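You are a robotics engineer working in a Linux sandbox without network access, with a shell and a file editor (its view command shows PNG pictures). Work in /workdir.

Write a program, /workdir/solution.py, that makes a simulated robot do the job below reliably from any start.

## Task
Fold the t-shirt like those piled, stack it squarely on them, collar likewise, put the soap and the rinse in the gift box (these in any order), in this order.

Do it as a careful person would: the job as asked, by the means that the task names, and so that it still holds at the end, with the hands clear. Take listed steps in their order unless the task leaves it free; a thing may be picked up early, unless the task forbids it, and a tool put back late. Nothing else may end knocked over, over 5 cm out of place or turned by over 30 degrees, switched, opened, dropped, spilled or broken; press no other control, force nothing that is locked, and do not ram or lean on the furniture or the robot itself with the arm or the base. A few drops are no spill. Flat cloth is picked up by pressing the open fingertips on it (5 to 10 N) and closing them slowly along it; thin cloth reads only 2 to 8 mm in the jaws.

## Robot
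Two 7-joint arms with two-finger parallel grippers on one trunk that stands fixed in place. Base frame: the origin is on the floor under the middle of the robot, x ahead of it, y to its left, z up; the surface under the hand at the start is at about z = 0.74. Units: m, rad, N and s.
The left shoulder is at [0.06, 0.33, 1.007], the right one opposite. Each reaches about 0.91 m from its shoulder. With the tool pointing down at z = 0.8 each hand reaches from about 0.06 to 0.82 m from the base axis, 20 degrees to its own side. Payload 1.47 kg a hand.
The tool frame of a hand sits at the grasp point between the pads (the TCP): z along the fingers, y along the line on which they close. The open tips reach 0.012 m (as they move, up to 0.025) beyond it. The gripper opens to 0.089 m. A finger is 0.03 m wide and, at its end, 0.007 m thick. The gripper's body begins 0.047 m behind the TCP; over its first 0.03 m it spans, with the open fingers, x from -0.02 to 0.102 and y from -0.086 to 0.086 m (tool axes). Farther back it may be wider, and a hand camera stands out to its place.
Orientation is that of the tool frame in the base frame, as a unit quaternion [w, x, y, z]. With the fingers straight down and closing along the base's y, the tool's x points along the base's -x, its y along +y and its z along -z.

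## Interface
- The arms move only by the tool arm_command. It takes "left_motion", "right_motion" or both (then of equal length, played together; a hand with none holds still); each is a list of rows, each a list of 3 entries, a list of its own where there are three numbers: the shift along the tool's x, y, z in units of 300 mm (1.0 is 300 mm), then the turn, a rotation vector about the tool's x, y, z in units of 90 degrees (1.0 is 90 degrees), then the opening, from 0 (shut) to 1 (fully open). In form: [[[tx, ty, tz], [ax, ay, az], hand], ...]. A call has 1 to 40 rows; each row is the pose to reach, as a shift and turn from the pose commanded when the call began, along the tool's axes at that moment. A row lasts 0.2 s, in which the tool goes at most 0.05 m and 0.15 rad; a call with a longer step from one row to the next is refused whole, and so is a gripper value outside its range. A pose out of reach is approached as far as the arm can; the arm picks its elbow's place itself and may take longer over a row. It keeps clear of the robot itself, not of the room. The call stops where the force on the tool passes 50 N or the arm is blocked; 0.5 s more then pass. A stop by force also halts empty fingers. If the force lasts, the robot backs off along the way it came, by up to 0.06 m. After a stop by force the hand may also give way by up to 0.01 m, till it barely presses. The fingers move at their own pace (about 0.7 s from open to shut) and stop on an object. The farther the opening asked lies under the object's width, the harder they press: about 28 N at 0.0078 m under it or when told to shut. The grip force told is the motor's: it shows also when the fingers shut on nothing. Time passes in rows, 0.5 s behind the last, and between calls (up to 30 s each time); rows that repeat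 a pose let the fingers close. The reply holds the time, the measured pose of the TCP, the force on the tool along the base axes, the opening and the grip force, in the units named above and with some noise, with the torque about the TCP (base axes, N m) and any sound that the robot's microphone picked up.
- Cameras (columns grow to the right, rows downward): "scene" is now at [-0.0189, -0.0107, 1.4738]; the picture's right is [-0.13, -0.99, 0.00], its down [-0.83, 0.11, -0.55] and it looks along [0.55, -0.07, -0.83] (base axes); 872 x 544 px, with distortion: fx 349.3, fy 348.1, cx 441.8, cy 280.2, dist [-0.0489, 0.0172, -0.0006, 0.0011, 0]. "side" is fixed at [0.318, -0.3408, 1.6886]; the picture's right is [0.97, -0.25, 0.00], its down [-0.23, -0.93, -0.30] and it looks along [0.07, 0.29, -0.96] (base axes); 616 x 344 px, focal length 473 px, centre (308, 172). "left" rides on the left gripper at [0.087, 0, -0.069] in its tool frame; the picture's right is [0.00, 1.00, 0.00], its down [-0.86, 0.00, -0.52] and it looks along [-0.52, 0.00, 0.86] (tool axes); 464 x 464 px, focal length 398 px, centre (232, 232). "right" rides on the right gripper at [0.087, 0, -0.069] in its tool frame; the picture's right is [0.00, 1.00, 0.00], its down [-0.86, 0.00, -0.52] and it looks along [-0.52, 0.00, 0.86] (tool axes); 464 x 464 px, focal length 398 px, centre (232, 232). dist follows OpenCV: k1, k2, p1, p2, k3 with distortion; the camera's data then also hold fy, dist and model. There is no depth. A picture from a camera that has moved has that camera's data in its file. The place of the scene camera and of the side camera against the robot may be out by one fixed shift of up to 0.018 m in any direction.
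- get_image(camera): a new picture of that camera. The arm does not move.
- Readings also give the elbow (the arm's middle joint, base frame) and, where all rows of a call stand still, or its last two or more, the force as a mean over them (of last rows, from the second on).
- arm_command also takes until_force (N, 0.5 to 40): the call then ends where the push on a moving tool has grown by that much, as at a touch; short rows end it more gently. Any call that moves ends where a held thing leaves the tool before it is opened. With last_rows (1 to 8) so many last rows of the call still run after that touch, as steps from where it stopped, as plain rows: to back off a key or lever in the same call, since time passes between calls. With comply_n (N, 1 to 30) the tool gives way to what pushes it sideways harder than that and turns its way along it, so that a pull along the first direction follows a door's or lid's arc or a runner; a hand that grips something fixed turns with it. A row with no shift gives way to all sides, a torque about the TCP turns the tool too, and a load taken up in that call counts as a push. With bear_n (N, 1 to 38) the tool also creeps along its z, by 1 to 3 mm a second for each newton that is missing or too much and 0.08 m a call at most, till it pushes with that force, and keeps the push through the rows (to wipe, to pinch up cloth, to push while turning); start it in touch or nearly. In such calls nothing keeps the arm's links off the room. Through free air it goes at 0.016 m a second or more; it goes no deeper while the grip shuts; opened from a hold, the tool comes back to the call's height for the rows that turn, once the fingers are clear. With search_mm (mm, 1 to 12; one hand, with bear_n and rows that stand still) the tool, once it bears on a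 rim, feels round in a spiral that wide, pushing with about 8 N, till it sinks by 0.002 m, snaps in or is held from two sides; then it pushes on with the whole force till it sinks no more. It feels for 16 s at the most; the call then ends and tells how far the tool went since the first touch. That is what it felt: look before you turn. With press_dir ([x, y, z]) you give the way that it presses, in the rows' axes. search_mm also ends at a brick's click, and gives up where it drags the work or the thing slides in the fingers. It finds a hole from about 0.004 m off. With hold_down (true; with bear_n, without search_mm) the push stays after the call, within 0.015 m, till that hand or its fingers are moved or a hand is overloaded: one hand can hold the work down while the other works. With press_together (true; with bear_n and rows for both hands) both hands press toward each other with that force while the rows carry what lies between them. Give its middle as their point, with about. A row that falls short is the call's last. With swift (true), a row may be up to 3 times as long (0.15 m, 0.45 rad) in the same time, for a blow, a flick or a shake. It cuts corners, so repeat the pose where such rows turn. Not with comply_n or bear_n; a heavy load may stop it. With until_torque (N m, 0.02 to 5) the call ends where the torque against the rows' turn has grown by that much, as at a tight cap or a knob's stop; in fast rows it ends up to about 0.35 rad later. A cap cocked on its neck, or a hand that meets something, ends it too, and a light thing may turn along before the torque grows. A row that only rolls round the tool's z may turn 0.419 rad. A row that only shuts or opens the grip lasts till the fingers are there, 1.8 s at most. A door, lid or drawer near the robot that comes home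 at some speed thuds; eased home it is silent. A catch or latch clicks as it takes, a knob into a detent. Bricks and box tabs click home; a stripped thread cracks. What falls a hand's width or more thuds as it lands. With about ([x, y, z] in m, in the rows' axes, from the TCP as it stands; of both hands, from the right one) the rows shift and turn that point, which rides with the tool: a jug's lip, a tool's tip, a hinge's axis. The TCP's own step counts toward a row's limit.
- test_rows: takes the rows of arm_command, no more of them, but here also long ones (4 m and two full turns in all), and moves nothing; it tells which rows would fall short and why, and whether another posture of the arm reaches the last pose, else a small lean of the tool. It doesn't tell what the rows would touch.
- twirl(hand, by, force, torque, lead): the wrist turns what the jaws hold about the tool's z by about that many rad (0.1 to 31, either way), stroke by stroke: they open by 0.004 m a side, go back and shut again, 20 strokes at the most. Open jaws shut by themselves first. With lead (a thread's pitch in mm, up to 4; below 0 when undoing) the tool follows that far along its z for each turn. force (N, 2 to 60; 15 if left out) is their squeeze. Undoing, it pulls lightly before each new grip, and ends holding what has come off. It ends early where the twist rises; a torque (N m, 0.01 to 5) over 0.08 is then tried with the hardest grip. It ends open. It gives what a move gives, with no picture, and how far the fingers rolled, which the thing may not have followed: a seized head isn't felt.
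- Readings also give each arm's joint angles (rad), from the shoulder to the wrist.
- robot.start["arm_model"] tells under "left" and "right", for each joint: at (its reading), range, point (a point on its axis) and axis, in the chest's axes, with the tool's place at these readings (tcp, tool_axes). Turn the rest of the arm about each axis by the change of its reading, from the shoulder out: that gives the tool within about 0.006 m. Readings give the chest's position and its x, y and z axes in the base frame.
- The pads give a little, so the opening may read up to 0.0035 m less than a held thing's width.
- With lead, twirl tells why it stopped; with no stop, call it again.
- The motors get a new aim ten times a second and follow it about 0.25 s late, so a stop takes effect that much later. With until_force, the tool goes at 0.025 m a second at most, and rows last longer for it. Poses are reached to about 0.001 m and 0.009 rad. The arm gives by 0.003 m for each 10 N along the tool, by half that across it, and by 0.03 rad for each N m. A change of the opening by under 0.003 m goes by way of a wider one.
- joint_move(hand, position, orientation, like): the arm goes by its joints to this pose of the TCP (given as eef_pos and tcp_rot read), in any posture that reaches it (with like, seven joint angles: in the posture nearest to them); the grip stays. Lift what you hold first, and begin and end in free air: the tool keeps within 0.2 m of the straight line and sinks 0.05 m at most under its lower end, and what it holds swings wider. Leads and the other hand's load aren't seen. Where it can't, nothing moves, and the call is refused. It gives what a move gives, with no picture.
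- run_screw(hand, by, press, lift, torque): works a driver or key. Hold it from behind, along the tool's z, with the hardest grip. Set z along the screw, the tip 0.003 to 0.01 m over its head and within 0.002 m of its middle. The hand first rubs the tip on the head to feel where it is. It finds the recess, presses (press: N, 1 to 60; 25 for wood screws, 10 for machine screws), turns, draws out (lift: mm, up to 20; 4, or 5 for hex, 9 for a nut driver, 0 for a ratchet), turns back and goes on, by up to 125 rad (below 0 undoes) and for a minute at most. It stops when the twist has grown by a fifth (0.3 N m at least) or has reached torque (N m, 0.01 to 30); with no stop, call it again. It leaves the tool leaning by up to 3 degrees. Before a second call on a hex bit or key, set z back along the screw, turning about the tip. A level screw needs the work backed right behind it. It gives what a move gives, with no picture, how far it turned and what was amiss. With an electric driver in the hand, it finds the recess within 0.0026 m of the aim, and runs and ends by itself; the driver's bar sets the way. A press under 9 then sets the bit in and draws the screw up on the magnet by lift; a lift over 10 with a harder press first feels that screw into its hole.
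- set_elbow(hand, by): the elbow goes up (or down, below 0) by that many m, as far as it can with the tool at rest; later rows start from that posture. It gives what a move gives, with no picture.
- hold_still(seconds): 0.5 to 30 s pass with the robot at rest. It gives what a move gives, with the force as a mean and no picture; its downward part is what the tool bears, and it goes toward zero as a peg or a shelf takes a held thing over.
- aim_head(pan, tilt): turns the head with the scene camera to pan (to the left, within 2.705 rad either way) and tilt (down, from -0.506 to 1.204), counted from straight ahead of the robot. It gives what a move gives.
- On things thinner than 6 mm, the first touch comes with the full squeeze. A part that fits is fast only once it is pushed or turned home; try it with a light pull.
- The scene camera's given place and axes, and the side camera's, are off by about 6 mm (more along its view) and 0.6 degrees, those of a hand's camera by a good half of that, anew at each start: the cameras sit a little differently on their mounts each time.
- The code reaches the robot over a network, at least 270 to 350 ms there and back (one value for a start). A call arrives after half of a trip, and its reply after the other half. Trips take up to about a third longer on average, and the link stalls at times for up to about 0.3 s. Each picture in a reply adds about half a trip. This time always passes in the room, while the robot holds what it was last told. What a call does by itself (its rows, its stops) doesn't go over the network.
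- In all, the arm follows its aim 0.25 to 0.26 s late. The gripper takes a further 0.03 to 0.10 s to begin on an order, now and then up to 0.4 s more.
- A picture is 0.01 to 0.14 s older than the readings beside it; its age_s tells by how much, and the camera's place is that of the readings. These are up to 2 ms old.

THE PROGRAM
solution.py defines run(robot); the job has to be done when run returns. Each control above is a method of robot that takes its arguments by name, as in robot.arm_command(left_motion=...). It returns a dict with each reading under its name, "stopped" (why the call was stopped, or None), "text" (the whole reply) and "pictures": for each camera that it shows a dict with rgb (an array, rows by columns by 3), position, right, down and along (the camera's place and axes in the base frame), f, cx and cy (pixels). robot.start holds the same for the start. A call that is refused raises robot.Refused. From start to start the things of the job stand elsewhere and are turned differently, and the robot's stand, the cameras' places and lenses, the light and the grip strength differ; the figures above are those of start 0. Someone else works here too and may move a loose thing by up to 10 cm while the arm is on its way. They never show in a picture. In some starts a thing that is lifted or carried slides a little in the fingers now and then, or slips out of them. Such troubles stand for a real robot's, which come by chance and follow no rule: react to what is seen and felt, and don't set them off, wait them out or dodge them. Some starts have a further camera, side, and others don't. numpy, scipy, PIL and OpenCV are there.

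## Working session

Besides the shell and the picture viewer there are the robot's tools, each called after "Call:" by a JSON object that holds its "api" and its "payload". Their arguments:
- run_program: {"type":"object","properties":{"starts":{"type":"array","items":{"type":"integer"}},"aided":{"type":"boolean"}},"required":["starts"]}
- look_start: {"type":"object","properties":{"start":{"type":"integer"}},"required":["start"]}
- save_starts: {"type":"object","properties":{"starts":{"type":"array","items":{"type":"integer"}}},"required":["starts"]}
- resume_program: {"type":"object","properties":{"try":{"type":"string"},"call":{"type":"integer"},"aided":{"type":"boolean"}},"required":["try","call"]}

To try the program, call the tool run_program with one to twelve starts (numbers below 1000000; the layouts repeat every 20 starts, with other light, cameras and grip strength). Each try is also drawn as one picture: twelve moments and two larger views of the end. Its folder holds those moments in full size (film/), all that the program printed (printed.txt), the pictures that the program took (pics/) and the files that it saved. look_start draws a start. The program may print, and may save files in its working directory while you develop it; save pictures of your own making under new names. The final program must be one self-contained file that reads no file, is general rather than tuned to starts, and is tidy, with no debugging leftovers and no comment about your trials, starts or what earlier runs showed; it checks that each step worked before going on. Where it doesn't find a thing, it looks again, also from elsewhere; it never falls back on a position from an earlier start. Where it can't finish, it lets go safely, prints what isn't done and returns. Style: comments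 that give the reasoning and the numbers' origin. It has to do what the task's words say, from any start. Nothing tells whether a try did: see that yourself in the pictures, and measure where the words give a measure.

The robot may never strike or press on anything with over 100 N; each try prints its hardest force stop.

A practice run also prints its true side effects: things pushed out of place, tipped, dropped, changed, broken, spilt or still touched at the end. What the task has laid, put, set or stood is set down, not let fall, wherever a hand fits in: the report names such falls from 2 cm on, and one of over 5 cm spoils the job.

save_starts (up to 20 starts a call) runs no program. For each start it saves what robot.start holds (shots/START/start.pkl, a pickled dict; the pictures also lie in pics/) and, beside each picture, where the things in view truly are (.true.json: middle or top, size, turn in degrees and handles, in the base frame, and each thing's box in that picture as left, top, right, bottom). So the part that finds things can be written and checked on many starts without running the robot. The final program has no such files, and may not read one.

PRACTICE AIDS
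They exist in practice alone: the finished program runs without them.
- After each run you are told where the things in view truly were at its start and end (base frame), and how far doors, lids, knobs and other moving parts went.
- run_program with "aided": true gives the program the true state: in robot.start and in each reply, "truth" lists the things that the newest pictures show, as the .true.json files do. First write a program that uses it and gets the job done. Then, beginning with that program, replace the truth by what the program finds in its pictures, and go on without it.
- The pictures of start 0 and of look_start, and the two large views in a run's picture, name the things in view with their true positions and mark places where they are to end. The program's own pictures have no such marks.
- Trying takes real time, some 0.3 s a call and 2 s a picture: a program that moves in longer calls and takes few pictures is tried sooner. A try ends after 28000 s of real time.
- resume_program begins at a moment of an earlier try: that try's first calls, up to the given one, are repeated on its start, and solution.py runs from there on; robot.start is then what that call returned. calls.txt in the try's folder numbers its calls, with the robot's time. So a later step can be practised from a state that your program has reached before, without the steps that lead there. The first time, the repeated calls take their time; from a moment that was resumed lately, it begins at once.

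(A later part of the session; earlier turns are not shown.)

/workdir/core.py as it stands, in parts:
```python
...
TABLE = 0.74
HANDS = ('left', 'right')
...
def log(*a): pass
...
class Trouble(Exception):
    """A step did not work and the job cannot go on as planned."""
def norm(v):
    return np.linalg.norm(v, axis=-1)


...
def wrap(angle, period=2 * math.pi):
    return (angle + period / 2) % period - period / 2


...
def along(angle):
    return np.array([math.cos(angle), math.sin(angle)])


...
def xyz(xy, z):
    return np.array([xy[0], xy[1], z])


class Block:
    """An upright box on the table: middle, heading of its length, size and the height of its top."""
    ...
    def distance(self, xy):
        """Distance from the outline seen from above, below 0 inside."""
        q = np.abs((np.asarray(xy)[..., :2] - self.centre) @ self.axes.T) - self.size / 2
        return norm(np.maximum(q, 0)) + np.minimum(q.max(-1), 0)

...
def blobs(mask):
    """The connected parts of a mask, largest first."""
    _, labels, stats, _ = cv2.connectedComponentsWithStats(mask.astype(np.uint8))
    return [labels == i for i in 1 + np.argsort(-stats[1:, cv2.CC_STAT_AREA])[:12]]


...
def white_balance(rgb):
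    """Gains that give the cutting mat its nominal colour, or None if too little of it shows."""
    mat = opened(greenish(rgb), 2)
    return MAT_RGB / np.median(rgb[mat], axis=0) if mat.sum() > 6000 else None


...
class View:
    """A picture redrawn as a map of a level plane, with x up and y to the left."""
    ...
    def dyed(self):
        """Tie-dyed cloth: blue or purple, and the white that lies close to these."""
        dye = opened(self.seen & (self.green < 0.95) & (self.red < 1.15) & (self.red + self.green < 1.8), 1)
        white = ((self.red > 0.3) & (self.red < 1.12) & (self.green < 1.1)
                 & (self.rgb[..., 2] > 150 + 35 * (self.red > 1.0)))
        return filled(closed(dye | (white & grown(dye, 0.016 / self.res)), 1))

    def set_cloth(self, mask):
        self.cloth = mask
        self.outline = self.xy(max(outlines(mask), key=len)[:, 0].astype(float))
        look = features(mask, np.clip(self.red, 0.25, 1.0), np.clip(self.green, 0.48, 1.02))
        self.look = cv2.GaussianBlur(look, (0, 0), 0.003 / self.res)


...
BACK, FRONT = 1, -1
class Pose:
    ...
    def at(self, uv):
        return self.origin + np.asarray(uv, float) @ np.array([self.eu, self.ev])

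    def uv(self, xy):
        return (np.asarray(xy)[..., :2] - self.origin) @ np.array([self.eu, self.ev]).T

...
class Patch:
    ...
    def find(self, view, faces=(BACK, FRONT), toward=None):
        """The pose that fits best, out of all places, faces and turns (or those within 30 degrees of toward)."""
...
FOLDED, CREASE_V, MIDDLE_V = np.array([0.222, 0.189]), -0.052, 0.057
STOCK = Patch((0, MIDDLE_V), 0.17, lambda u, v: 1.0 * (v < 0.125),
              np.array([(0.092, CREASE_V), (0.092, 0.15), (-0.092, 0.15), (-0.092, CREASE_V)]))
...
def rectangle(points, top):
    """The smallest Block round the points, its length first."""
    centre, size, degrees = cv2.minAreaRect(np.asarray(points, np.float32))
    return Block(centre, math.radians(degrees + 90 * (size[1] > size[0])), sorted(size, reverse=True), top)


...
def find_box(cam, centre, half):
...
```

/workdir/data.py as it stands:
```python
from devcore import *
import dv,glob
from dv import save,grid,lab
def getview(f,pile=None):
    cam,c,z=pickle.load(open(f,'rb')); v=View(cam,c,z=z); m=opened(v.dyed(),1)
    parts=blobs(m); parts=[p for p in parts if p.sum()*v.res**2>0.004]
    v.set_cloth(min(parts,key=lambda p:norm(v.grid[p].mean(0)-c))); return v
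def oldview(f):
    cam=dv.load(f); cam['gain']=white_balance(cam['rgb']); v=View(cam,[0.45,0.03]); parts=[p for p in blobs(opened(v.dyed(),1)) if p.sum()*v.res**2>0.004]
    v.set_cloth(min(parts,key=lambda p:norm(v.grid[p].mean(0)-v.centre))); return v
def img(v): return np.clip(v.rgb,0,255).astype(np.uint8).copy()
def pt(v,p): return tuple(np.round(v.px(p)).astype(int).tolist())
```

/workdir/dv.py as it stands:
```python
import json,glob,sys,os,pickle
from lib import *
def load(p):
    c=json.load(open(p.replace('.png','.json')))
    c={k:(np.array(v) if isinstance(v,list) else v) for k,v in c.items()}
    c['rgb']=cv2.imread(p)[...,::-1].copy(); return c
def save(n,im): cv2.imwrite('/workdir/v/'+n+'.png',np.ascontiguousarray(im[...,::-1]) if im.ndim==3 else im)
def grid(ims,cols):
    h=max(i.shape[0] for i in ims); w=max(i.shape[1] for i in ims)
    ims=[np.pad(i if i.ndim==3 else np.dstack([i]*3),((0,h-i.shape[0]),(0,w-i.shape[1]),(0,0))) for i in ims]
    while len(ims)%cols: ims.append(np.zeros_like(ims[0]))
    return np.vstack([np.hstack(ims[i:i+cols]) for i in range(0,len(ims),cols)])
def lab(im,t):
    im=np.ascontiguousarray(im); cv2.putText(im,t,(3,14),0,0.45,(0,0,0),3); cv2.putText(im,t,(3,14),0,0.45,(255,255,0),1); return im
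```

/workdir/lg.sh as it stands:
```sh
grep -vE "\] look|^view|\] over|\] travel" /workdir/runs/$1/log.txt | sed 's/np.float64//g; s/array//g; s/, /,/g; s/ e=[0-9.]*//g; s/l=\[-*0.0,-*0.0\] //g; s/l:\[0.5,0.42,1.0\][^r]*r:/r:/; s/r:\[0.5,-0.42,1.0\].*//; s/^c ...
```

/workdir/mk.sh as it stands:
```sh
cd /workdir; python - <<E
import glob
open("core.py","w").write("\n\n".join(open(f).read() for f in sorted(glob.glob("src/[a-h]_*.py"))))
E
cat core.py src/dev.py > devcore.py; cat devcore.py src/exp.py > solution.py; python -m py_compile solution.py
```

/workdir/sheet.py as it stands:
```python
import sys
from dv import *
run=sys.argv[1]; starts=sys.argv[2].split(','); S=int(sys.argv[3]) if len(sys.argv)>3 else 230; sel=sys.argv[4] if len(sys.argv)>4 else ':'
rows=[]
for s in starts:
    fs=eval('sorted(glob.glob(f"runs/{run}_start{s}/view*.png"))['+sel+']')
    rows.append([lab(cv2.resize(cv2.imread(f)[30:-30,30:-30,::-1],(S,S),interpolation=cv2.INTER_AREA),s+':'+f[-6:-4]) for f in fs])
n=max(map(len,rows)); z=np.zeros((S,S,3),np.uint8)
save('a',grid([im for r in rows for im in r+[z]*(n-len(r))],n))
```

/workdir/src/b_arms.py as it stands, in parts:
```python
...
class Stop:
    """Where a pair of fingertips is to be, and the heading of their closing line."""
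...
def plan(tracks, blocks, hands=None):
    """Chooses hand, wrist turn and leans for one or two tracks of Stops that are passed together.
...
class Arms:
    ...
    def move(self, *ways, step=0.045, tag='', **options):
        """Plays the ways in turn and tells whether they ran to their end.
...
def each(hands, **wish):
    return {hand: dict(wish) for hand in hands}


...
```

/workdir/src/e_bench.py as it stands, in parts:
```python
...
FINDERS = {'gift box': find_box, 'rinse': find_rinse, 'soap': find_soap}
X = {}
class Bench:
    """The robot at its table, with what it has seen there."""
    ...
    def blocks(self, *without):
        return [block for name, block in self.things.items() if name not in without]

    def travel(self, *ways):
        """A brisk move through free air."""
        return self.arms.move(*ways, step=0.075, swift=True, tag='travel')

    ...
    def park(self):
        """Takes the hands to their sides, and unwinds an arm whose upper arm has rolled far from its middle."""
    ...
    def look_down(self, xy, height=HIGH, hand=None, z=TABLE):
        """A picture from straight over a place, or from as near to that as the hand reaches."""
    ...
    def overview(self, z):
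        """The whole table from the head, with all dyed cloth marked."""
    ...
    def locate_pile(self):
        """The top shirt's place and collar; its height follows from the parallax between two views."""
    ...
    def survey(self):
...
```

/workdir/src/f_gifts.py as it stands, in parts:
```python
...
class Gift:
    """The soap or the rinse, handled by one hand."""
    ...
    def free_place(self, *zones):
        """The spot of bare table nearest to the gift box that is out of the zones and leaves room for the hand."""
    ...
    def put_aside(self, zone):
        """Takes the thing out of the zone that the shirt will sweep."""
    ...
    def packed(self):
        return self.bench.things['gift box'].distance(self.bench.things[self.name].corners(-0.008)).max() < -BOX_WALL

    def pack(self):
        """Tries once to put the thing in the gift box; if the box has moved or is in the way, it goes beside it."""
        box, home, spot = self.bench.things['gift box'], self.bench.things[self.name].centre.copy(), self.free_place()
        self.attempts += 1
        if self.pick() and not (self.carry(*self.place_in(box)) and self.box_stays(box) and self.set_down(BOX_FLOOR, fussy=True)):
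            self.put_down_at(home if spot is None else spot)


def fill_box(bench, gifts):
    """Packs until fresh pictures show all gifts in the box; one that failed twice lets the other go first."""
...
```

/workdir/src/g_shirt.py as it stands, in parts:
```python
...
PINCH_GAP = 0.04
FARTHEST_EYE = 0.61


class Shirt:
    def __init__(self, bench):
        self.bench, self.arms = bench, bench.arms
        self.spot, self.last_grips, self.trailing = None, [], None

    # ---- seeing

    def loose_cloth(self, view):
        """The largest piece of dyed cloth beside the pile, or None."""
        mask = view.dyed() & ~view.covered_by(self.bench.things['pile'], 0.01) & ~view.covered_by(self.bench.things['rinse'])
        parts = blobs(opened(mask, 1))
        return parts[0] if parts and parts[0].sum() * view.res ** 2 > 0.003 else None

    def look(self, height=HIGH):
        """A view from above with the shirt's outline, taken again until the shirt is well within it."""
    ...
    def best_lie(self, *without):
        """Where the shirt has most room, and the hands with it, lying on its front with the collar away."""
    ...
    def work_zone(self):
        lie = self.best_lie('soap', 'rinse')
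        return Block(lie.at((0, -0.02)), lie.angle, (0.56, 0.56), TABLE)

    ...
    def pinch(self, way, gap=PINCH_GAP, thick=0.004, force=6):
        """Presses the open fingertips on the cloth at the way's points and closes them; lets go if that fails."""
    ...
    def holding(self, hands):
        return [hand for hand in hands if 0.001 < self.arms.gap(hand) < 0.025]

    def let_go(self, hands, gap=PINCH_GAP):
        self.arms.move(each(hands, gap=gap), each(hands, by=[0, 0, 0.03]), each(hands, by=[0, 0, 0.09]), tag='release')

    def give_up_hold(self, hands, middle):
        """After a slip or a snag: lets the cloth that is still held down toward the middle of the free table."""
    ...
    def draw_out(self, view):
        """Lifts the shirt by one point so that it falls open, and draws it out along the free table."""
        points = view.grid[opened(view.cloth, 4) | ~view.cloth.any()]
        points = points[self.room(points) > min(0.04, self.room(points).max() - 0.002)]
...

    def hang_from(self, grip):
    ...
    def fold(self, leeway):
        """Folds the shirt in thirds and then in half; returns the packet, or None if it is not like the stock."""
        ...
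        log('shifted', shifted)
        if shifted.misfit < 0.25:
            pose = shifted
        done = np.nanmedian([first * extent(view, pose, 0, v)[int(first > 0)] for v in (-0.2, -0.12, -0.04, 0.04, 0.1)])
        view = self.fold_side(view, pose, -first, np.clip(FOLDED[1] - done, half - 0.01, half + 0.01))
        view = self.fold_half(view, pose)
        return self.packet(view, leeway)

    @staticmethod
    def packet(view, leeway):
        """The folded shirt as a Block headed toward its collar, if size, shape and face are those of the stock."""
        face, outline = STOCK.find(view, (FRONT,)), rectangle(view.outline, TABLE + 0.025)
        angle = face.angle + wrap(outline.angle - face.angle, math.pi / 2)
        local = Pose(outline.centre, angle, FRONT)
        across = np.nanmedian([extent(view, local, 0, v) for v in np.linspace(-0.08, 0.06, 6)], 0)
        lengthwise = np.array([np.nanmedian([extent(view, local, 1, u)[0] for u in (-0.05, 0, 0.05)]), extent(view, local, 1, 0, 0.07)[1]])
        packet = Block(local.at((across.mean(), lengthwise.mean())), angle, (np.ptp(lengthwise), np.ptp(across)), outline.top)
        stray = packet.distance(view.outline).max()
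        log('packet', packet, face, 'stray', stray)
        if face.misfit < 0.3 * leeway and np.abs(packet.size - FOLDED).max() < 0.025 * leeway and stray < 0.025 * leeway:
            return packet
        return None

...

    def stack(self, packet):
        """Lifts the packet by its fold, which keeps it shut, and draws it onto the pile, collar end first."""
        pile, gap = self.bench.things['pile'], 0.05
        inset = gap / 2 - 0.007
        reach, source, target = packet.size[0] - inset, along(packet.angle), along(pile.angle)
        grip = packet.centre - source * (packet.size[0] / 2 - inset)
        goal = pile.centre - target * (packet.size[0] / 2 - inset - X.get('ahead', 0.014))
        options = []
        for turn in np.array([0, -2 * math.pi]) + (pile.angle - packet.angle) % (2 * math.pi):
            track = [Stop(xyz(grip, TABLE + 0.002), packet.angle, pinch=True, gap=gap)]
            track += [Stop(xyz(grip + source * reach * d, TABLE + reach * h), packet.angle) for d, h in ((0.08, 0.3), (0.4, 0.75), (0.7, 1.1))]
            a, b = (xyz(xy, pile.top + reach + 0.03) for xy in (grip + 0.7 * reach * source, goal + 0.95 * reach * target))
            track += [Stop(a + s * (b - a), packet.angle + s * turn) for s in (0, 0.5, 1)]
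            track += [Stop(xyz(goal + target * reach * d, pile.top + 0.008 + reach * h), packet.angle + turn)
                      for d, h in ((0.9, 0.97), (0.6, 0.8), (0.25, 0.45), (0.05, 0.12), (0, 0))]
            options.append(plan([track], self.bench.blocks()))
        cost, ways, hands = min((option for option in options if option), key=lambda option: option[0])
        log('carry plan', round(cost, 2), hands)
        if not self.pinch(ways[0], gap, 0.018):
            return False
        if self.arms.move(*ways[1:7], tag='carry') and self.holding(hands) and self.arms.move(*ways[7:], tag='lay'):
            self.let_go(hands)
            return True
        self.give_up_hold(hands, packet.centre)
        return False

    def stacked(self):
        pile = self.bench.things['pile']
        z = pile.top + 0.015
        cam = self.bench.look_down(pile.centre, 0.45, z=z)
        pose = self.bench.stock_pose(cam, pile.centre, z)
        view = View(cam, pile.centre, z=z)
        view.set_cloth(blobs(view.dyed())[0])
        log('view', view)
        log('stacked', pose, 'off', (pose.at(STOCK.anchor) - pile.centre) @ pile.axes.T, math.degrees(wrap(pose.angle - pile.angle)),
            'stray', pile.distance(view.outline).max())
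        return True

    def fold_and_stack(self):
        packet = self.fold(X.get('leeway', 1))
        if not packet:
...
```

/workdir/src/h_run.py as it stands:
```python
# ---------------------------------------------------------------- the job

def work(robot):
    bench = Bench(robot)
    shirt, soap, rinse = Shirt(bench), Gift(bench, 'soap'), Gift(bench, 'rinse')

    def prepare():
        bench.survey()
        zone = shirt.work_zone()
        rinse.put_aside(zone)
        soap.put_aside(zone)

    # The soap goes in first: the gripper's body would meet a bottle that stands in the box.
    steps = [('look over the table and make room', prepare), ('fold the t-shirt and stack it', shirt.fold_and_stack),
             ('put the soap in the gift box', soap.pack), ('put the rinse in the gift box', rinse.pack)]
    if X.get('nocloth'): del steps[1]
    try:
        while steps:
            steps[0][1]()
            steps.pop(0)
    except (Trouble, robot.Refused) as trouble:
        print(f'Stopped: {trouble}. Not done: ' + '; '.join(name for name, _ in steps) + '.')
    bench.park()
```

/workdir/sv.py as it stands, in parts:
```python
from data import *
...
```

```bash
cd /workdir; python - <<'E'
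s=open('src/g_shirt.py').read()
s=s.replace("parts[0].sum() * view.res ** 2 > 0.003 else None","parts[0].sum() * view.res ** 2 > 0.013 else None")
s=s.replace("        self.spot, self.last_grips, self.trailing = None, [], None\n\n    # ---- seeing","        self.spot, self.last_grips, self.trailing, self.face = None, [], None, None\n\n    # ---- seeing")
s=s.replace('''    @staticmethod
    def packet(view, leeway):''','''    def packet(self, view, leeway):''')
s=s.replace('''stray < 0.025 * leeway:
            return packet''','''stray < 0.025 * leeway:
            self.face = face.uv(packet.centre), packet.angle - face.angle
            return packet''')
s=s.replace("rectangle(view.outline, TABLE + 0.025)","rectangle(view.outline, TABLE + PACKET_HEIGHT)")
s=s.replace("FARTHEST_EYE = 0.61","FARTHEST_EYE = 0.61\nPACKET_HEIGHT = 0.018")
a=s.index('    def stack(self')
s=s[:a]+'''    def stack(self, packet):
        """Lifts the packet by its fold, which keeps it shut, and draws it onto the pile, collar end first."""
        pile, gap, base = self.bench.things['pile'], 0.05, packet.top - PACKET_HEIGHT
        inset = gap / 2 - 0.007
        reach, source, target = packet.size[0] - inset, along(packet.angle), along(pile.angle)
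        grip = packet.centre - source * (packet.size[0] / 2 - inset)
        goal = pile.centre - target * (packet.size[0] / 2 - inset - X.get('ahead', 0.014))
        options = []
        for turn in np.array([0, -2 * math.pi]) + (pile.angle - packet.angle) % (2 * math.pi):
            track = [Stop(xyz(grip, base + 0.002), packet.angle, pinch=True, gap=gap)]
            track += [Stop(xyz(grip + source * reach * d, base + reach * h), packet.angle) for d, h in ((0.08, 0.3), (0.4, 0.75), (0.7, 1.1))]
            a, b = (xyz(xy, pile.top + reach + 0.03) for xy in (grip + 0.7 * reach * source, goal + 0.95 * reach * target))
            track += [Stop(a + s * (b - a), packet.angle + s * turn) for s in (0, 0.5, 1)]
            track += [Stop(xyz(goal + target * reach * d, pile.top + 0.008 + reach * h), packet.angle + turn)
                      for d, h in ((0.9, 0.97), (0.6, 0.8), (0.25, 0.45), (0.05, 0.12), (0, 0))]
            options.append(plan([track], self.bench.blocks()))
        cost, ways, hands = min((option for option in options if option), key=lambda option: option[0])
        log('carry plan', round(cost, 2), hands)
        if not self.pinch(ways[0], gap, PACKET_HEIGHT):
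            return False
        if self.arms.move(*ways[1:7], tag='carry') and self.holding(hands) and self.arms.move(*ways[7:], tag='lay'):
            self.let_go(hands)
            return True
        self.give_up_hold(hands, self.best_lie().at((0, -0.1)))
        return False

    def packet_on_pile(self, packet, leeway):
        """Among the stock the packet has no outline of its own, so its spiral tells where it lies."""
        pile = self.bench.things['pile']
        z = pile.top + PACKET_HEIGHT - 0.005
        view = View(self.bench.look_down(pile.centre, 0.45, z=z), pile.centre, z=z)
        if not view.dyed().any():
            return None
        view.set_cloth(blobs(view.dyed())[0])
        face, (middle, skew) = STOCK.find(view, (FRONT,)), self.face
        laid = Block(face.at(middle), face.angle + skew, packet.size, pile.top + PACKET_HEIGHT)
        stray = np.minimum(pile.distance(view.outline), laid.distance(view.outline)).max()
        log('view', view)
        log('stacked', face, laid, 'off', (laid.centre - pile.centre) @ pile.axes.T, math.degrees(wrap(laid.angle - pile.angle)), 'stray', stray)
        return laid if face.misfit < 0.3 * leeway and stray < 0.025 * leeway else None

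    def on_table(self):
        self.spot = None
        return self.loose_cloth(self.bench.overview(TABLE + 0.02)) is not None

    def stack_squarely(self, packet, leeway):
        pile = self.bench.locate_pile()
        for lenience in (1, 1.25, 1.5):
            laid = self.stack(packet) or packet.top > pile.top
            if self.on_table():
                packet = self.packet(self.look(0.5), leeway)
            else:
                packet = self.packet_on_pile(packet, leeway) if laid else None
                if packet and max(norm(packet.centre - pile.centre) / 0.02, abs(wrap(packet.angle - pile.angle)) / 0.15) < lenience:
                    return True
            if packet is None:
                break
        return False

    def fold_and_stack(self):
        """A fold or a stack that fails the check is shaken open and done again, with a milder check each time."""
        for leeway in X.get('leeways', (1, 1.25, 1.5, 2)):
            if leeway > 1:
                pile = self.bench.things['pile']
                self.draw_out(self.look()) if self.on_table() else self.hang_from(xyz(pile.centre, pile.top))
            packet = self.fold(leeway)
            if packet and self.stack_squarely(packet, leeway):
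                return
        raise Trouble('the t-shirt would not come to lie folded on the pile')
'''
open('src/g_shirt.py','w').write(s)
open('src/h_run.py','w').write('''# ---------------------------------------------------------------- the job

def work(robot):
    bench = Bench(robot)
    shirt, soap, rinse = Shirt(bench), Gift(bench, 'soap'), Gift(bench, 'rinse')

    def prepare():
        bench.survey()
        zone = shirt.work_zone()
        rinse.put_aside(zone)
        soap.put_aside(zone)

    # The soap goes in first: the gripper's body would meet a bottle that stands in the box.
    steps = [('look over the table and make room', prepare), ('fold the t-shirt and stack it on the pile', shirt.fold_and_stack),
             ('put the soap and the rinse in the gift box', lambda: fill_box(bench, [soap, rinse]))]
    if X.get('nocloth'): del steps[1]
    try:
        while steps:
            steps[0][1]()
            steps.pop(0)
    except (Trouble, robot.Refused) as trouble:
        print(f'Stopped: {trouble}. Not done: ' + '; '.join(name for name, _ in steps) + '.')
    bench.park()
''')
E
sh mk.sh; ls runs/006_start13; grep -E "^view|fit|tips|hem|side|half|flat|packet" runs/006_start13/log.txt | cut -c1-150
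```

```text
calls.txt
film
film.png
log.txt
pics
printed.txt
solution.py
view00.pkl
view00.png
view01.pkl
view01.png
view02.pkl
view02.png
view03.pkl
view03.png
{'across': 0, 'half': 0, 'carry': 0, 'lays': 3, 'flat': 0.24}
view 0 [0.461 0.034]
fit Pose([0.384, 0.1297],109.5,1,misfit 0.841) Pose([0.5957, 0.1791],43.4,-1,misfit 0.540) 0.029404
tips ((array([0.389, 0.14 ]), array([ 0.447, -0.895]), 0.36119940876960754), (array([ 0.505, -0.074]), array([0.133, 0.991]), 0.3734835982322693))
view 1 [0.43 0.02]
fit Pose([0.3938, 0.1289],105.8,-1,misfit 0.506) Pose([0.3946, 0.1332],105.3,-1,misfit 0.202) 0.08115599999999999
hem [(array([ 0.61 , -0.084]), array([-0.959, -0.284]), array([-0.284,  0.959])), (array([ 0.314, -0.116]), array([0.999, 0.052]), array([-0.052,  0.9
view 2 [0.48  0.015]
fit Pose([0.4217, -0.0066],348.0,1,misfit 0.311) Pose([0.4332, 0.1025],73.7,1,misfit 0.293) 0.10997599999999999
tips ((array([0.51 , 0.201]), array([-0.127, -0.992]), 0.34652435779571533), (array([ 0.23 , -0.127]), array([0.569, 0.822]), 0.3937765955924988))
view 3 [0.43 0.02]
fit Pose([0.4611, -0.1501],309.9,1,misfit 0.726) Pose([0.4728, -0.1501],310.9,1,misfit 0.403) 0.047299999999999995
```

```bash
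cd /workdir; for d in runs/006_*; do echo $d $(ls $d/view*.pkl | wc -l) $(head -1 $d/log.txt) $(grep -cE "^packet|^half" $d/log.txt); done; python sheet.py 006 8,28,48,68,88,108 170
```

```text
runs/006_start108 4 {'across': 0, 'gap': 0.028, 'half': 1, 'carry': 1, 'lays': 3, 'flat': 0.24} 0
runs/006_start113 4 {'across': 1, 'half': 1, 'carry': 0, 'cgap': 0.04, 'lays': 3, 'flat': 0.24} 0
runs/006_start13 4 {'across': 0, 'half': 0, 'carry': 0, 'lays': 3, 'flat': 0.24} 0
runs/006_start28 6 {'across': 0, 'lean': 0.6, 'half': 1, 'carry': 4, 'lays': 3, 'flat': 0.24} 1
runs/006_start33 6 {'across': 0, 'lean': 0.6, 'half': 0, 'carry': 4, 'lays': 3, 'flat': 0.24} 1
runs/006_start48 7 {'across': 1, 'sweep': 0.025, 'half': 1, 'carry': 0, 'lays': 3, 'flat': 0.24} 1
runs/006_start53 4 {'across': 1, 'sweep': 0.025, 'half': 0, 'carry': 0, 'lays': 3, 'flat': 0.24} 0
runs/006_start68 7 {'across': 1, 'lean': 0.6, 'half': 0, 'carry': 0, 'lays': 3, 'flat': 0.24} 1
runs/006_start73 4 {'across': 1, 'lean': 0.6, 'half': 1, 'carry': 0, 'lays': 3, 'flat': 0.24} 0
runs/006_start8 7 {'across': 0, 'half': 1, 'carry': 0, 'lays': 3, 'flat': 0.24} 1
runs/006_start88 7 {'across': 1, 'gap': 0.03, 'sweep': 0.025, 'half': 0, 'carry': 0, 'cgap': 0.07, 'lays': 3, 'flat': 0.24} 1
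runs/006_start93 8 {'across': 1, 'gap': 0.03, 'sweep': 0.025, 'half': 1, 'carry': 0, 'cgap': 0.07, 'lays': 3, 'flat': 0.24} 1
```

View /workdir/v/a.png

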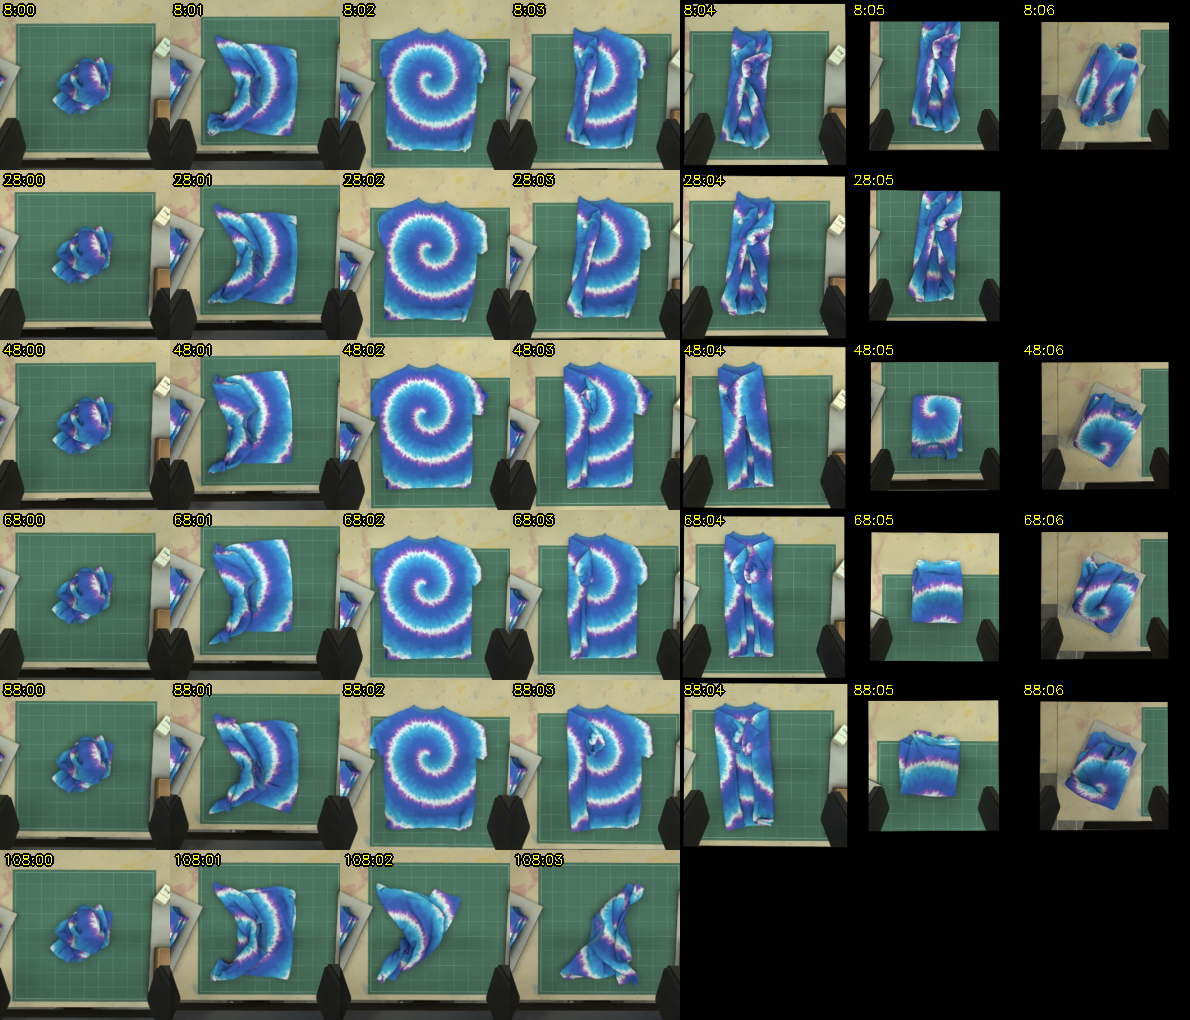

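```bash
cd /workdir; cat > fake.py <<'E'
# kinematic dry run with canned pictures, to catch plain bugs
import sys,pickle,os,json
from sv import *
class Fake:
    class Refused(Exception): pass
    def __init__(s,start):
        s.start=pickle.load(open(f'/workdir/shots/{start}/start.pkl','rb')); s.r=dict(s.start); s.r['stopped']=None; s.width=0.004
    def aim_head(s,**k): return s.r
    def joint_move(s,**k): return s.r
    def arm_command(s,**k):
        r=dict(s.r,stopped=None,text='')
        for h in HANDS:
            if h+'_motion' not in k: continue
            m=k[h+'_motion']; assert len(m)<=40
            w,x,y,z=r[h+'_tcp_rot']; R=Rotation.from_quat([x,y,z,w]); pp=np.zeros(3); pr=Rotation.identity(); f=3 if k.get('swift') else 1
            for t,a,g in m:
                t=np.array(t)*0.3; q=Rotation.from_rotvec(np.array(a)*math.pi/2)
                assert norm(t-pp)<=0.05*f and (pr.inv()*q).magnitude()<=0.15*f; pp,pr=t,q
            r[h+'_eef_pos']=(np.array(r[h+'_eef_pos'])+R.apply(pp)).tolist(); q=(R*pr).as_quat(); r[h+'_tcp_rot']=[q[3],*q[:3]]; r[h+'_finger_gap']=max(g*0.089,s.width); n=len(m)
        r['t']+=0.2*n+0.8; s.r=r; return r
def setup(n):
    D,T,p=survey(n); r=Fake(n); b=Bench(r)
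    b.things['pile']=Block(p.centre,p.angle,FOLDED+0.01,0.812)
    for name,k in (('soap','soap'),('rinse','rinse'),('gift box','R')):
        c=np.array(T[name]['centre'][:2]); b.things[name]=FINDERS[name](D[k],c,0.16)
    b.edge={16:0.35,2:.3,7:.3,9:.3,14:.3,1:.25,3:.25,12:.25,18:.25}.get(n,0.2)
    b.beside_box=View(D['R'],(0.5,-0.33))
    b.travel(each(HANDS, z=1.05, yaw=math.pi)); b.park()
    return r,b,D,T
def cam_of(f):
    cam=pickle.load(open(f,'rb'))[0]; g=white_balance(cam['rgb']); cam['gain']=g if g is not None else cam_of.g; cam_of.g=cam['gain']; return cam
if __name__=='__main__':
    os.makedirs('/tmp/f',exist_ok=True)
    r,b,D,T=setup(8); cams=[cam_of(f) for f in sorted(glob.glob('runs/006_start48/view*.pkl'))]
    os.chdir('/tmp/f'); open('log.txt','w')
    sh=Shirt(b); i=[0]
    b.picture=lambda c: D['head'] if c=='scene' else cams[min(i[0],6)]
    orig=Shirt.pinch
    def pinch(s,*a,**k): i[0]+=1; return orig(s,*a,**k)
    Shirt.pinch=pinch; b.locate_pile=lambda:b.things['pile']; sh.on_table=lambda:False
    print(sh.work_zone())
    sh.fold_and_stack()
    sh.hang_from(xyz(b.things['pile'].centre,0.812))
    i[0]=0; sh.draw_out(sh.look())
    for name,w in (('soap',0.04),('rinse',0.035)):
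        g=Gift(b,name); b.picture=lambda c:D[name]; r.width=w; print(g.free_place(sh.work_zone())); g.pack(); print(g.packed())
E
time python fake.py; rm -f log.txt; mkdir -p runs/fake; cp /tmp/f/log.txt runs/fake/; sh lg.sh fake 220 | grep -E -v "\] (down|touch|release)"
```

```text
Block([0.422,0.349],3.0,[0.229,0.189],0.811) {'soap': Block([0.476,-0.292],77.0,[0.04,0.062],0.773),'rinse': Block([0.584,-0.291],124.0,[0.036,0.036],0.822),'bandana': Block([0.6,-0.455],0.0,[0.216,0.096],0.820),'gift bo
tips ((([0.415,0.12 ]),([ 0.721,-0.693]),0.32442933320999146),(([ 0.521,-0.088]),([-0.115, 0.993]),0.36891382932662964))
lay plan [(0.6),(0.31),(1.49),(1.71)] ('left','right') 0
[t=12.0] pinch  l:[0.426,0.11,0.75] y=2.38 g=0.0040 F=[0.5,0.3,0.1] r:[0.519,-0.073,0.75] y=1.69 g=0.0040 F=[0.5,-0.3,0.1]
[t=15.4] lift  l:[0.327,-0.1,1.06] y=3.47 l=[0.08,-0.13] g=0.0040 F=[0.5,0.3,0.1] r:[0.533,-0.1,1.06] y=2.78 g=0.0040 F=[0.5,-0.3,0.1]
[t=16.6] stretch  l:[0.26,-0.1,1.06] y=3.47 l=[0.08,-0.13] g=0.0040 F=[0.5,0.3,0.1] r:[0.6,-0.1,1.06] y=2.78 g=0.0040 F=[0.5,-0.3,0.1]
[t=20.2] lay  l:[0.264,0.16,0.752] y=3.47 l=[0.08,0.13] g=0.0040 F=[0.5,0.3,0.1] r:[0.596,0.16,0.752] y=2.78 l=[0.15,0.0] g=0.0040 F=[0.5,-0.3,0.1]
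hem [(([ 0.702,-0.128]),([0.03,1.  ]),([-1.  , 0.03])),(([0.702,0.196]),([ 0.003,-1.   ]),([-1.   ,-0.003]))] Pose([0.53,0.01],-5.7,1,misfit 0.000)
lay plan [(31.02),(15.47),(15.64),(15.73),(15.44)] ('right','left') 3.141592653589793
[t=32.0] pinch  l:[0.69,0.171,0.75] y=3.14 g=0.0040 F=[0.5,0.3,0.1] r:[0.691,-0.103,0.75] y=3.11 g=0.0040 F=[0.5,-0.3,0.1]
[t=36.6] lift  l:[0.325,0.01,1.16] y=4.71 g=0.0040 F=[0.5,0.3,0.1] r:[0.575,0.01,1.16] y=4.71 l=[0.15,0.26] g=0.0040 F=[0.5,-0.3,0.1]
[t=37.6] stretch  l:[0.3,0.01,1.16] y=4.71 g=0.0040 F=[0.5,0.3,0.1] r:[0.6,0.01,1.16] y=4.71 l=[0.15,0.26] g=0.0040 F=[0.5,-0.3,0.1]
[t=41.4] lay  l:[0.304,0.09,0.752] y=4.71 g=0.0040 F=[0.5,0.3,0.1] r:[0.596,0.09,0.752] y=4.71 g=0.0040 F=[0.5,-0.3,0.1]
fit Pose([0.4604,0.0407],2.7,1,misfit 0.137) Pose([0.47,0.1343],82.7,1,misfit 0.286) 0.133776
flat Pose([0.4604,0.0407],2.7,1,misfit 0.137) 
   u: {-0.24: [-145.0,169.0],-0.18: [-161.0,161.0],-0.12: [-160.0,162.0],-0.06: [-159.0,159.0],0: [-176.0,210.0],0.06: [-200.0,235.0],0.11: [-176.0,173.0]} 
   v: {-0.14: [-232.0,128.0],-0.07: [-240.0,157.0],0: [-241.0,158.0],0.07: [-240.0,153.0],0.14: [-241.0,124.0]}
fold plan 4.79 ('right','left') [([0.248,0.195]),([0.518,0.247])] [([0.255,0.057]),([0.528,0.031])]
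[t=53.6] pinch  l:[0.519,0.233,0.75] y=3.19 g=0.0040 F=[0.5,0.3,0.1] r:[0.249,0.181,0.75] y=3.19 g=0.0040 F=[0.5,-0.3,0.1]
[t=56.4] fold  l:[0.528,0.047,0.752] y=3.19 g=0.0040 F=[0.5,0.3,0.1] r:[0.254,0.073,0.752] y=3.19 g=0.0040 F=[0.5,-0.3,0.1]
[t=58.2] sweep  l:[0.53,0.007,0.876] y=3.19 g=0.0250 F=[0.5,0.3,0.1] r:[0.256,0.033,0.876] y=3.19 g=0.0250 F=[0.5,-0.3,0.1]
side 1 Pose([0.4602,0.0422],3.7,1,misfit 0.155) 
   u: {-0.24: [-146.0,167.0],-0.18: [-163.0,160.0],-0.12: [-161.0,160.0],-0.06: [-158.0,160.0],0: [-173.0,214.0],0.06: [-197.0,237.0],0.11: [-179.0,172.0]} 
   v: {-0.14: [-231.0,130.0],-0.07: [-239.0,157.0],0: [-241.0,158.0],0.07: [-243.0,157.0],0.14: [-243.0,125.0]}
fold plan 0.09 ('right','left') [([ 0.252,-0.139]),([ 0.519,-0.192])] [([0.242,0.005]),([0.501,0.092])]
[t=68.6] pinch  l:[0.518,-0.178,0.75] y=3.21 g=0.0040 F=[0.5,0.3,0.1] r:[0.251,-0.125,0.75] y=3.21 g=0.0040 F=[0.5,-0.3,0.1]
[t=71.4] fold  l:[0.502,0.076,0.752] y=3.21 g=0.0040 F=[0.5,0.3,0.1] r:[0.243,-0.011,0.752] y=3.21 g=0.0040 F=[0.5,-0.3,0.1]
[t=73.2] sweep  l:[0.499,0.116,0.876] y=3.21 g=0.0250 F=[0.5,0.3,0.1] r:[0.241,0.029,0.876] y=3.21 g=0.0250 F=[0.5,-0.3,0.1]
side 2 Pose([0.4602,0.0422],3.7,1,misfit 0.155) 
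   u: {-0.24: [-130.0,167.0],-0.18: [-163.0,160.0],-0.12: [-161.0,160.0],-0.06: [-158.0,160.0],0: [-175.0,214.0],0.06: [-197.0,237.0],0.11: [-177.0,174.0]} 
   v: {-0.14: [-230.0,129.0],-0.07: [-239.0,156.0],0: [-241.0,159.0],0.07: [-242.0,156.0],0.14: [-243.0,124.0]}
fold plan 0.39 ('left','right') [([0.612,0.121]),([ 0.625,-0.014])] [([0.231,0.097]),([ 0.235,-0.039])]
[t=83.6] pinch  l:[0.598,0.12,0.755] y=4.78 g=0.0040 F=[0.5,0.3,0.1] r:[0.611,-0.015,0.755] y=1.64 l=[-0.0,0.06] g=0.0040 F=[0.5,-0.3,0.1]
[t=87.4] fold  l:[0.247,0.098,0.758] y=4.78 g=0.0040 F=[0.5,0.3,0.1] r:[0.251,-0.038,0.758] y=1.64 l=[0.08,0.13] g=0.0040 F=[0.5,-0.3,0.1]
[t=89.2] sweep  l:[0.207,0.095,0.882] y=4.78 g=0.0250 F=[0.5,0.3,0.1] r:[0.212,-0.041,0.882] y=1.64 l=[0.08,0.13] g=0.0250 F=[0.5,-0.3,0.1]
half Pose([0.4602,0.0422],3.7,1,misfit 0.155) 
   u: {-0.24: [-142.0,167.0],-0.18: [-163.0,159.0],-0.12: [-161.0,160.0],-0.06: [-158.0,160.0],0: [-173.0,214.0],0.06: [-197.0,237.0],0.11: [-179.0,174.0]} 
   v: {-0.14: [-231.0,130.0],-0.07: [-239.0,156.0],0: [-241.0,158.0],0.07: [-242.0,158.0],0.14: [-243.0,123.0]}
carry plan 0.3 Pose([0.4249,0.0251],182.1,-1,misfit 0.000) 0.39952224409248505
[t=99.2] pinch  l:[0.601,0.031,0.763] y=1.61 g=0.0040 F=[0.5,0.3,0.1] r:[0.4,-0.4,1.0] y=3.14 g=0.0890 F=[0.5,-0.3,0.1]
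[t=102.8] lift  l:[0.334,0.022,1.223] y=1.61 g=0.0040 F=[0.5,0.3,0.1] r:[0.4,-0.4,1.0] y=3.14 g=0.0890 F=[0.5,-0.3,0.1]
[t=108.8] carry  l:[0.602,0.358,1.223] y=4.76 l=[0.3,0.0] g=0.0040 F=[0.5,0.3,0.1] r:[0.4,-0.4,1.0] y=3.14 g=0.0890 F=[0.5,-0.3,0.1]
[t=112.8] lay  l:[0.24,0.339,0.819] y=4.76 l=[-0.26,-0.15] g=0.0040 F=[0.5,0.3,0.1] r:[0.4,-0.4,1.0] y=3.14 g=0.0890 F=[0.5,-0.3,0.1]Traceback (most recent call last):
  File "/workdir/fake.py", line 34, in <module>
    r,b,D,T=setup(8); cams=[cam_of(f) for f in sorted(glob.glob('runs/006_start48/view*.pkl'))]
            ~~~~~^^^
  File "/workdir/fake.py", line 25, in setup
    c=np.array(T[name]['centre'][:2]); b.things[name]=FINDERS[name](D[k],c,0.16)
               ~^^^^^^
KeyError: 'gift box'

real	0m1.741s
user	0m1.827s
sys	0m0.060s
```

```bash
cd /workdir; python -c "
from sv import *
D,T,p=survey(8); print(D.keys(), list(T.keys()))"; ls shots | tr '\n' ' '; sed -i "s/c=np.array(T\[name\]\['centre'\]\[:2\])/c=np.array(T[[t for t in T if t.startswith(name) or name.replace(' ','') in t.replace(' ','')][0]]['centre'][:2])/" fake.py; time python fake.py; cp /tmp/f/log.txt runs/fake/; sh lg.sh fake 220 | grep -E -v "\] (down|touch|release)"
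```

```text
dict_keys(['head', 'L', 'R', 'C', 'P0', 'P1', 'soap', 'soap2', 'rinse', 'rinse2']) ['tie-dyed t-shirt', 'soap', 'gift boxT', 'rinse', 'folded stock shirt']
0 1 10 11 12 13 14 15 16 17 18 19 2 3 4 5 6 7 8 9 Block([0.422,0.349],3.0,[0.229,0.189],0.811) {'soap': Block([0.476,-0.292],77.0,[0.04,0.062],0.773),'rinse': Block([0.584,-0.291],124.0,[0.036,0.036],0.822),'bandana': Block([0.6,-0.455],0.0,[0.216,0.096],0.820),'gift bo
tips ((([0.415,0.12 ]),([ 0.721,-0.693]),0.32442933320999146),(([ 0.521,-0.088]),([-0.115, 0.993]),0.36891382932662964))
lay plan [(0.6),(0.31),(1.49),(1.71)] ('left','right') 0
[t=12.0] pinch  l:[0.426,0.11,0.75] y=2.38 g=0.0040 F=[0.5,0.3,0.1] r:[0.519,-0.073,0.75] y=1.69 g=0.0040 F=[0.5,-0.3,0.1]
[t=15.4] lift  l:[0.327,-0.1,1.06] y=3.47 l=[0.08,-0.13] g=0.0040 F=[0.5,0.3,0.1] r:[0.533,-0.1,1.06] y=2.78 g=0.0040 F=[0.5,-0.3,0.1]
[t=16.6] stretch  l:[0.26,-0.1,1.06] y=3.47 l=[0.08,-0.13] g=0.0040 F=[0.5,0.3,0.1] r:[0.6,-0.1,1.06] y=2.78 g=0.0040 F=[0.5,-0.3,0.1]
[t=20.2] lay  l:[0.264,0.16,0.752] y=3.47 l=[0.08,0.13] g=0.0040 F=[0.5,0.3,0.1] r:[0.596,0.16,0.752] y=2.78 l=[0.15,0.0] g=0.0040 F=[0.5,-0.3,0.1]
hem [(([ 0.702,-0.128]),([0.03,1.  ]),([-1.  , 0.03])),(([0.702,0.196]),([ 0.003,-1.   ]),([-1.   ,-0.003]))] Pose([0.53,0.01],-5.7,1,misfit 0.000)
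lay plan [(31.02),(15.47),(15.64),(15.73),(15.44)] ('right','left') 3.141592653589793
[t=32.0] pinch  l:[0.69,0.171,0.75] y=3.14 g=0.0040 F=[0.5,0.3,0.1] r:[0.691,-0.103,0.75] y=3.11 g=0.0040 F=[0.5,-0.3,0.1]
[t=36.6] lift  l:[0.325,0.01,1.16] y=4.71 g=0.0040 F=[0.5,0.3,0.1] r:[0.575,0.01,1.16] y=4.71 l=[0.15,0.26] g=0.0040 F=[0.5,-0.3,0.1]
[t=37.6] stretch  l:[0.3,0.01,1.16] y=4.71 g=0.0040 F=[0.5,0.3,0.1] r:[0.6,0.01,1.16] y=4.71 l=[0.15,0.26] g=0.0040 F=[0.5,-0.3,0.1]
[t=41.4] lay  l:[0.304,0.09,0.752] y=4.71 g=0.0040 F=[0.5,0.3,0.1] r:[0.596,0.09,0.752] y=4.71 g=0.0040 F=[0.5,-0.3,0.1]
fit Pose([0.4604,0.0407],2.7,1,misfit 0.137) Pose([0.47,0.1343],82.7,1,misfit 0.286) 0.133776
flat Pose([0.4604,0.0407],2.7,1,misfit 0.137) 
   u: {-0.24: [-145.0,169.0],-0.18: [-161.0,161.0],-0.12: [-160.0,162.0],-0.06: [-159.0,159.0],0: [-176.0,210.0],0.06: [-200.0,235.0],0.11: [-176.0,173.0]} 
   v: {-0.14: [-232.0,128.0],-0.07: [-240.0,157.0],0: [-241.0,158.0],0.07: [-240.0,153.0],0.14: [-241.0,124.0]}
fold plan 4.79 ('right','left') [([0.248,0.195]),([0.518,0.247])] [([0.255,0.057]),([0.528,0.031])]
[t=53.6] pinch  l:[0.519,0.233,0.75] y=3.19 g=0.0040 F=[0.5,0.3,0.1] r:[0.249,0.181,0.75] y=3.19 g=0.0040 F=[0.5,-0.3,0.1]
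[t=56.4] fold  l:[0.528,0.047,0.752] y=3.19 g=0.0040 F=[0.5,0.3,0.1] r:[0.254,0.073,0.752] y=3.19 g=0.0040 F=[0.5,-0.3,0.1]
[t=58.2] sweep  l:[0.53,0.007,0.876] y=3.19 g=0.0250 F=[0.5,0.3,0.1] r:[0.256,0.033,0.876] y=3.19 g=0.0250 F=[0.5,-0.3,0.1]
side 1 Pose([0.4602,0.0422],3.7,1,misfit 0.155) 
   u: {-0.24: [-146.0,167.0],-0.18: [-163.0,160.0],-0.12: [-161.0,160.0],-0.06: [-158.0,160.0],0: [-173.0,214.0],0.06: [-197.0,237.0],0.11: [-179.0,172.0]} 
   v: {-0.14: [-231.0,130.0],-0.07: [-239.0,157.0],0: [-241.0,158.0],0.07: [-243.0,157.0],0.14: [-243.0,125.0]}
fold plan 0.09 ('right','left') [([ 0.252,-0.139]),([ 0.519,-0.192])] [([0.242,0.005]),([0.501,0.092])]
[t=68.6] pinch  l:[0.518,-0.178,0.75] y=3.21 g=0.0040 F=[0.5,0.3,0.1] r:[0.251,-0.125,0.75] y=3.21 g=0.0040 F=[0.5,-0.3,0.1]
[t=71.4] fold  l:[0.502,0.076,0.752] y=3.21 g=0.0040 F=[0.5,0.3,0.1] r:[0.243,-0.011,0.752] y=3.21 g=0.0040 F=[0.5,-0.3,0.1]
[t=73.2] sweep  l:[0.499,0.116,0.876] y=3.21 g=0.0250 F=[0.5,0.3,0.1] r:[0.241,0.029,0.876] y=3.21 g=0.0250 F=[0.5,-0.3,0.1]
side 2 Pose([0.4602,0.0422],3.7,1,misfit 0.155) 
   u: {-0.24: [-130.0,167.0],-0.18: [-163.0,160.0],-0.12: [-161.0,160.0],-0.06: [-158.0,160.0],0: [-175.0,214.0],0.06: [-197.0,237.0],0.11: [-177.0,174.0]} 
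   v: {-0.14: [-230.0,129.0],-0.07: [-239.0,156.0],0: [-241.0,159.0],0.07: [-242.0,156.0],0.14: [-243.0,124.0]}
fold plan 0.39 ('left','right') [([0.612,0.121]),([ 0.625,-0.014])] [([0.231,0.097]),([ 0.235,-0.039])]
[t=83.6] pinch  l:[0.598,0.12,0.755] y=4.78 g=0.0040 F=[0.5,0.3,0.1] r:[0.611,-0.015,0.755] y=1.64 l=[-0.0,0.06] g=0.0040 F=[0.5,-0.3,0.1]
[t=87.4] fold  l:[0.247,0.098,0.758] y=4.78 g=0.0040 F=[0.5,0.3,0.1] r:[0.251,-0.038,0.758] y=1.64 l=[0.08,0.13] g=0.0040 F=[0.5,-0.3,0.1]
[t=89.2] sweep  l:[0.207,0.095,0.882] y=4.78 g=0.0250 F=[0.5,0.3,0.1] r:[0.212,-0.041,0.882] y=1.64 l=[0.08,0.13] g=0.0250 F=[0.5,-0.3,0.1]
half Pose([0.4602,0.0422],3.7,1,misfit 0.155) 
   u: {-0.24: [-142.0,167.0],-0.18: [-163.0,159.0],-0.12: [-161.0,160.0],-0.06: [-158.0,160.0],0: [-173.0,214.0],0.06: [-197.0,237.0],0.11: [-179.0,174.0]} 
   v: {-0.14: [-231.0,130.0],-0.07: [-239.0,156.0],0: [-241.0,158.0],0.07: [-242.0,158.0],0.14: [-243.0,123.0]}
carry plan 0.3 Pose([0.4249,0.0251],182.1,-1,misfit 0.000) 0.39952224409248505
[t=99.2] pinch  l:[0.601,0.031,0.763] y=1.61 g=0.0040 F=[0.5,0.3,0.1] r:[0.4,-0.4,1.0] y=3.14 g=0.0890 F=[0.5,-0.3,0.1]
[t=102.8] lift  l:[0.334,0.022,1.223] y=1.61 g=0.0040 F=[0.5,0.3,0.1] r:[0.4,-0.4,1.0] y=3.14 g=0.0890 F=[0.5,-0.3,0.1]
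[t=108.8] carry  l:[0.602,0.358,1.223] y=4.76 l=[0.3,0.0] g=0.0040 F=[0.5,0.3,0.1] r:[0.4,-0.4,1.0] y=3.14 g=0.0890 F=[0.5,-0.3,0.1]
[t=112.8] lay  l:[0.24,0.339,0.819] y=4.76 l=[-0.26,-0.15] g=0.0040 F=[0.5,0.3,0.1] r:[0.4,-0.4,1.0] y=3.14 g=0.0890 F=[0.5,-0.3,0.1]Traceback (most recent call last):
  File "/workdir/fake.py", line 34, in <module>
    r,b,D,T=setup(8); cams=[cam_of(f) for f in sorted(glob.glob('runs/006_start48/view*.pkl'))]
            ~~~~~^^^
  File "/workdir/fake.py", line 25, in setup
    c=np.array(T[[t for t in T if t.startswith(name) or name.replace(' ','') in t.replace(' ','')][0]]['centre'][:2]); b.things[name]=FINDERS[name](D[k],c,0.16)
               ~~~~~~~~~~~~~~~~~~~~~~~~~~~~~~~~~~~~~~~~~~~~~~~~~~~~~~~~~~~~~~~~~~~~~~~~~~~~~~~~~~~~~~~^^^^^^^^^^
KeyError: 'centre'

real	0m1.500s
user	0m1.612s
sys	0m0.047s
```

```bash
cd /workdir; python - <<'E'
import re
s=open('fake.py').read()
a=s.index("    for name,k in (('soap'"); b=s.index("    b.edge=")
s=s[:a]+"""    for name in ('soap','rinse'): b.things[name]=FINDERS[name](D[name],np.array(T[name]['centre'][:2]),0.16)
    b.things['gift box']=find_box(D['R'],(0.5,-0.33),0.33) or find_box(D['C'],(0.5,0),0.33)
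"""+s[b:]
open('fake.py','w').write(s)
E
rm /tmp/f/log.txt; time python fake.py && cp /tmp/f/log.txt runs/fake/ && sh lg.sh fake 200 | grep -E -v "\] (down|touch|release)|^   [uv]:" | sed 's/ F=\[[^]]*\]//g'
```

```text
Block([0.489, -0.05],0.0,[0.56, 0.56],0.740)/workdir/devcore.py:1227: RuntimeWarning: All-NaN slice encountered
  middle = np.nanmedian([extent(view, pose, 0, v).mean() for v in (0, 0.04, 0.08, 0.11)])
Traceback (most recent call last):
  File "/workdir/fake.py", line 42, in <module>
    sh.fold_and_stack()
    ~~~~~~~~~~~~~~~~~^^
  File "/workdir/devcore.py", line 1338, in fold_and_stack
    packet = self.fold(leeway)
  File "/workdir/devcore.py", line 1253, in fold
    view = self.fold_half(view, pose)
  File "/workdir/devcore.py", line 1234, in fold_half
    self.fold_over([pose.at(s) for s in shoulders], [pose.at((u - middle + target, mirror - v)) for u, v in shoulders], 0.009, 0.014)
    ~~~~~~~~~~~~~~^^^^^^^^^^^^^^^^^^^^^^^^^^^^^^^^^^^^^^^^^^^^^^^^^^^^^^^^^^^^^^^^^^^^^^^^^^^^^^^^^^^^^^^^^^^^^^^^^^^^^^^^^^^^^^^^^^^
  File "/workdir/devcore.py", line 1185, in fold_over
    cost, ways, hands = plan(tracks, self.bench.blocks())
    ^^^^^^^^^^^^^^^^^
TypeError: cannot unpack non-iterable NoneType object

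real	0m8.119s
user	0m8.213s
sys	0m0.052s
```

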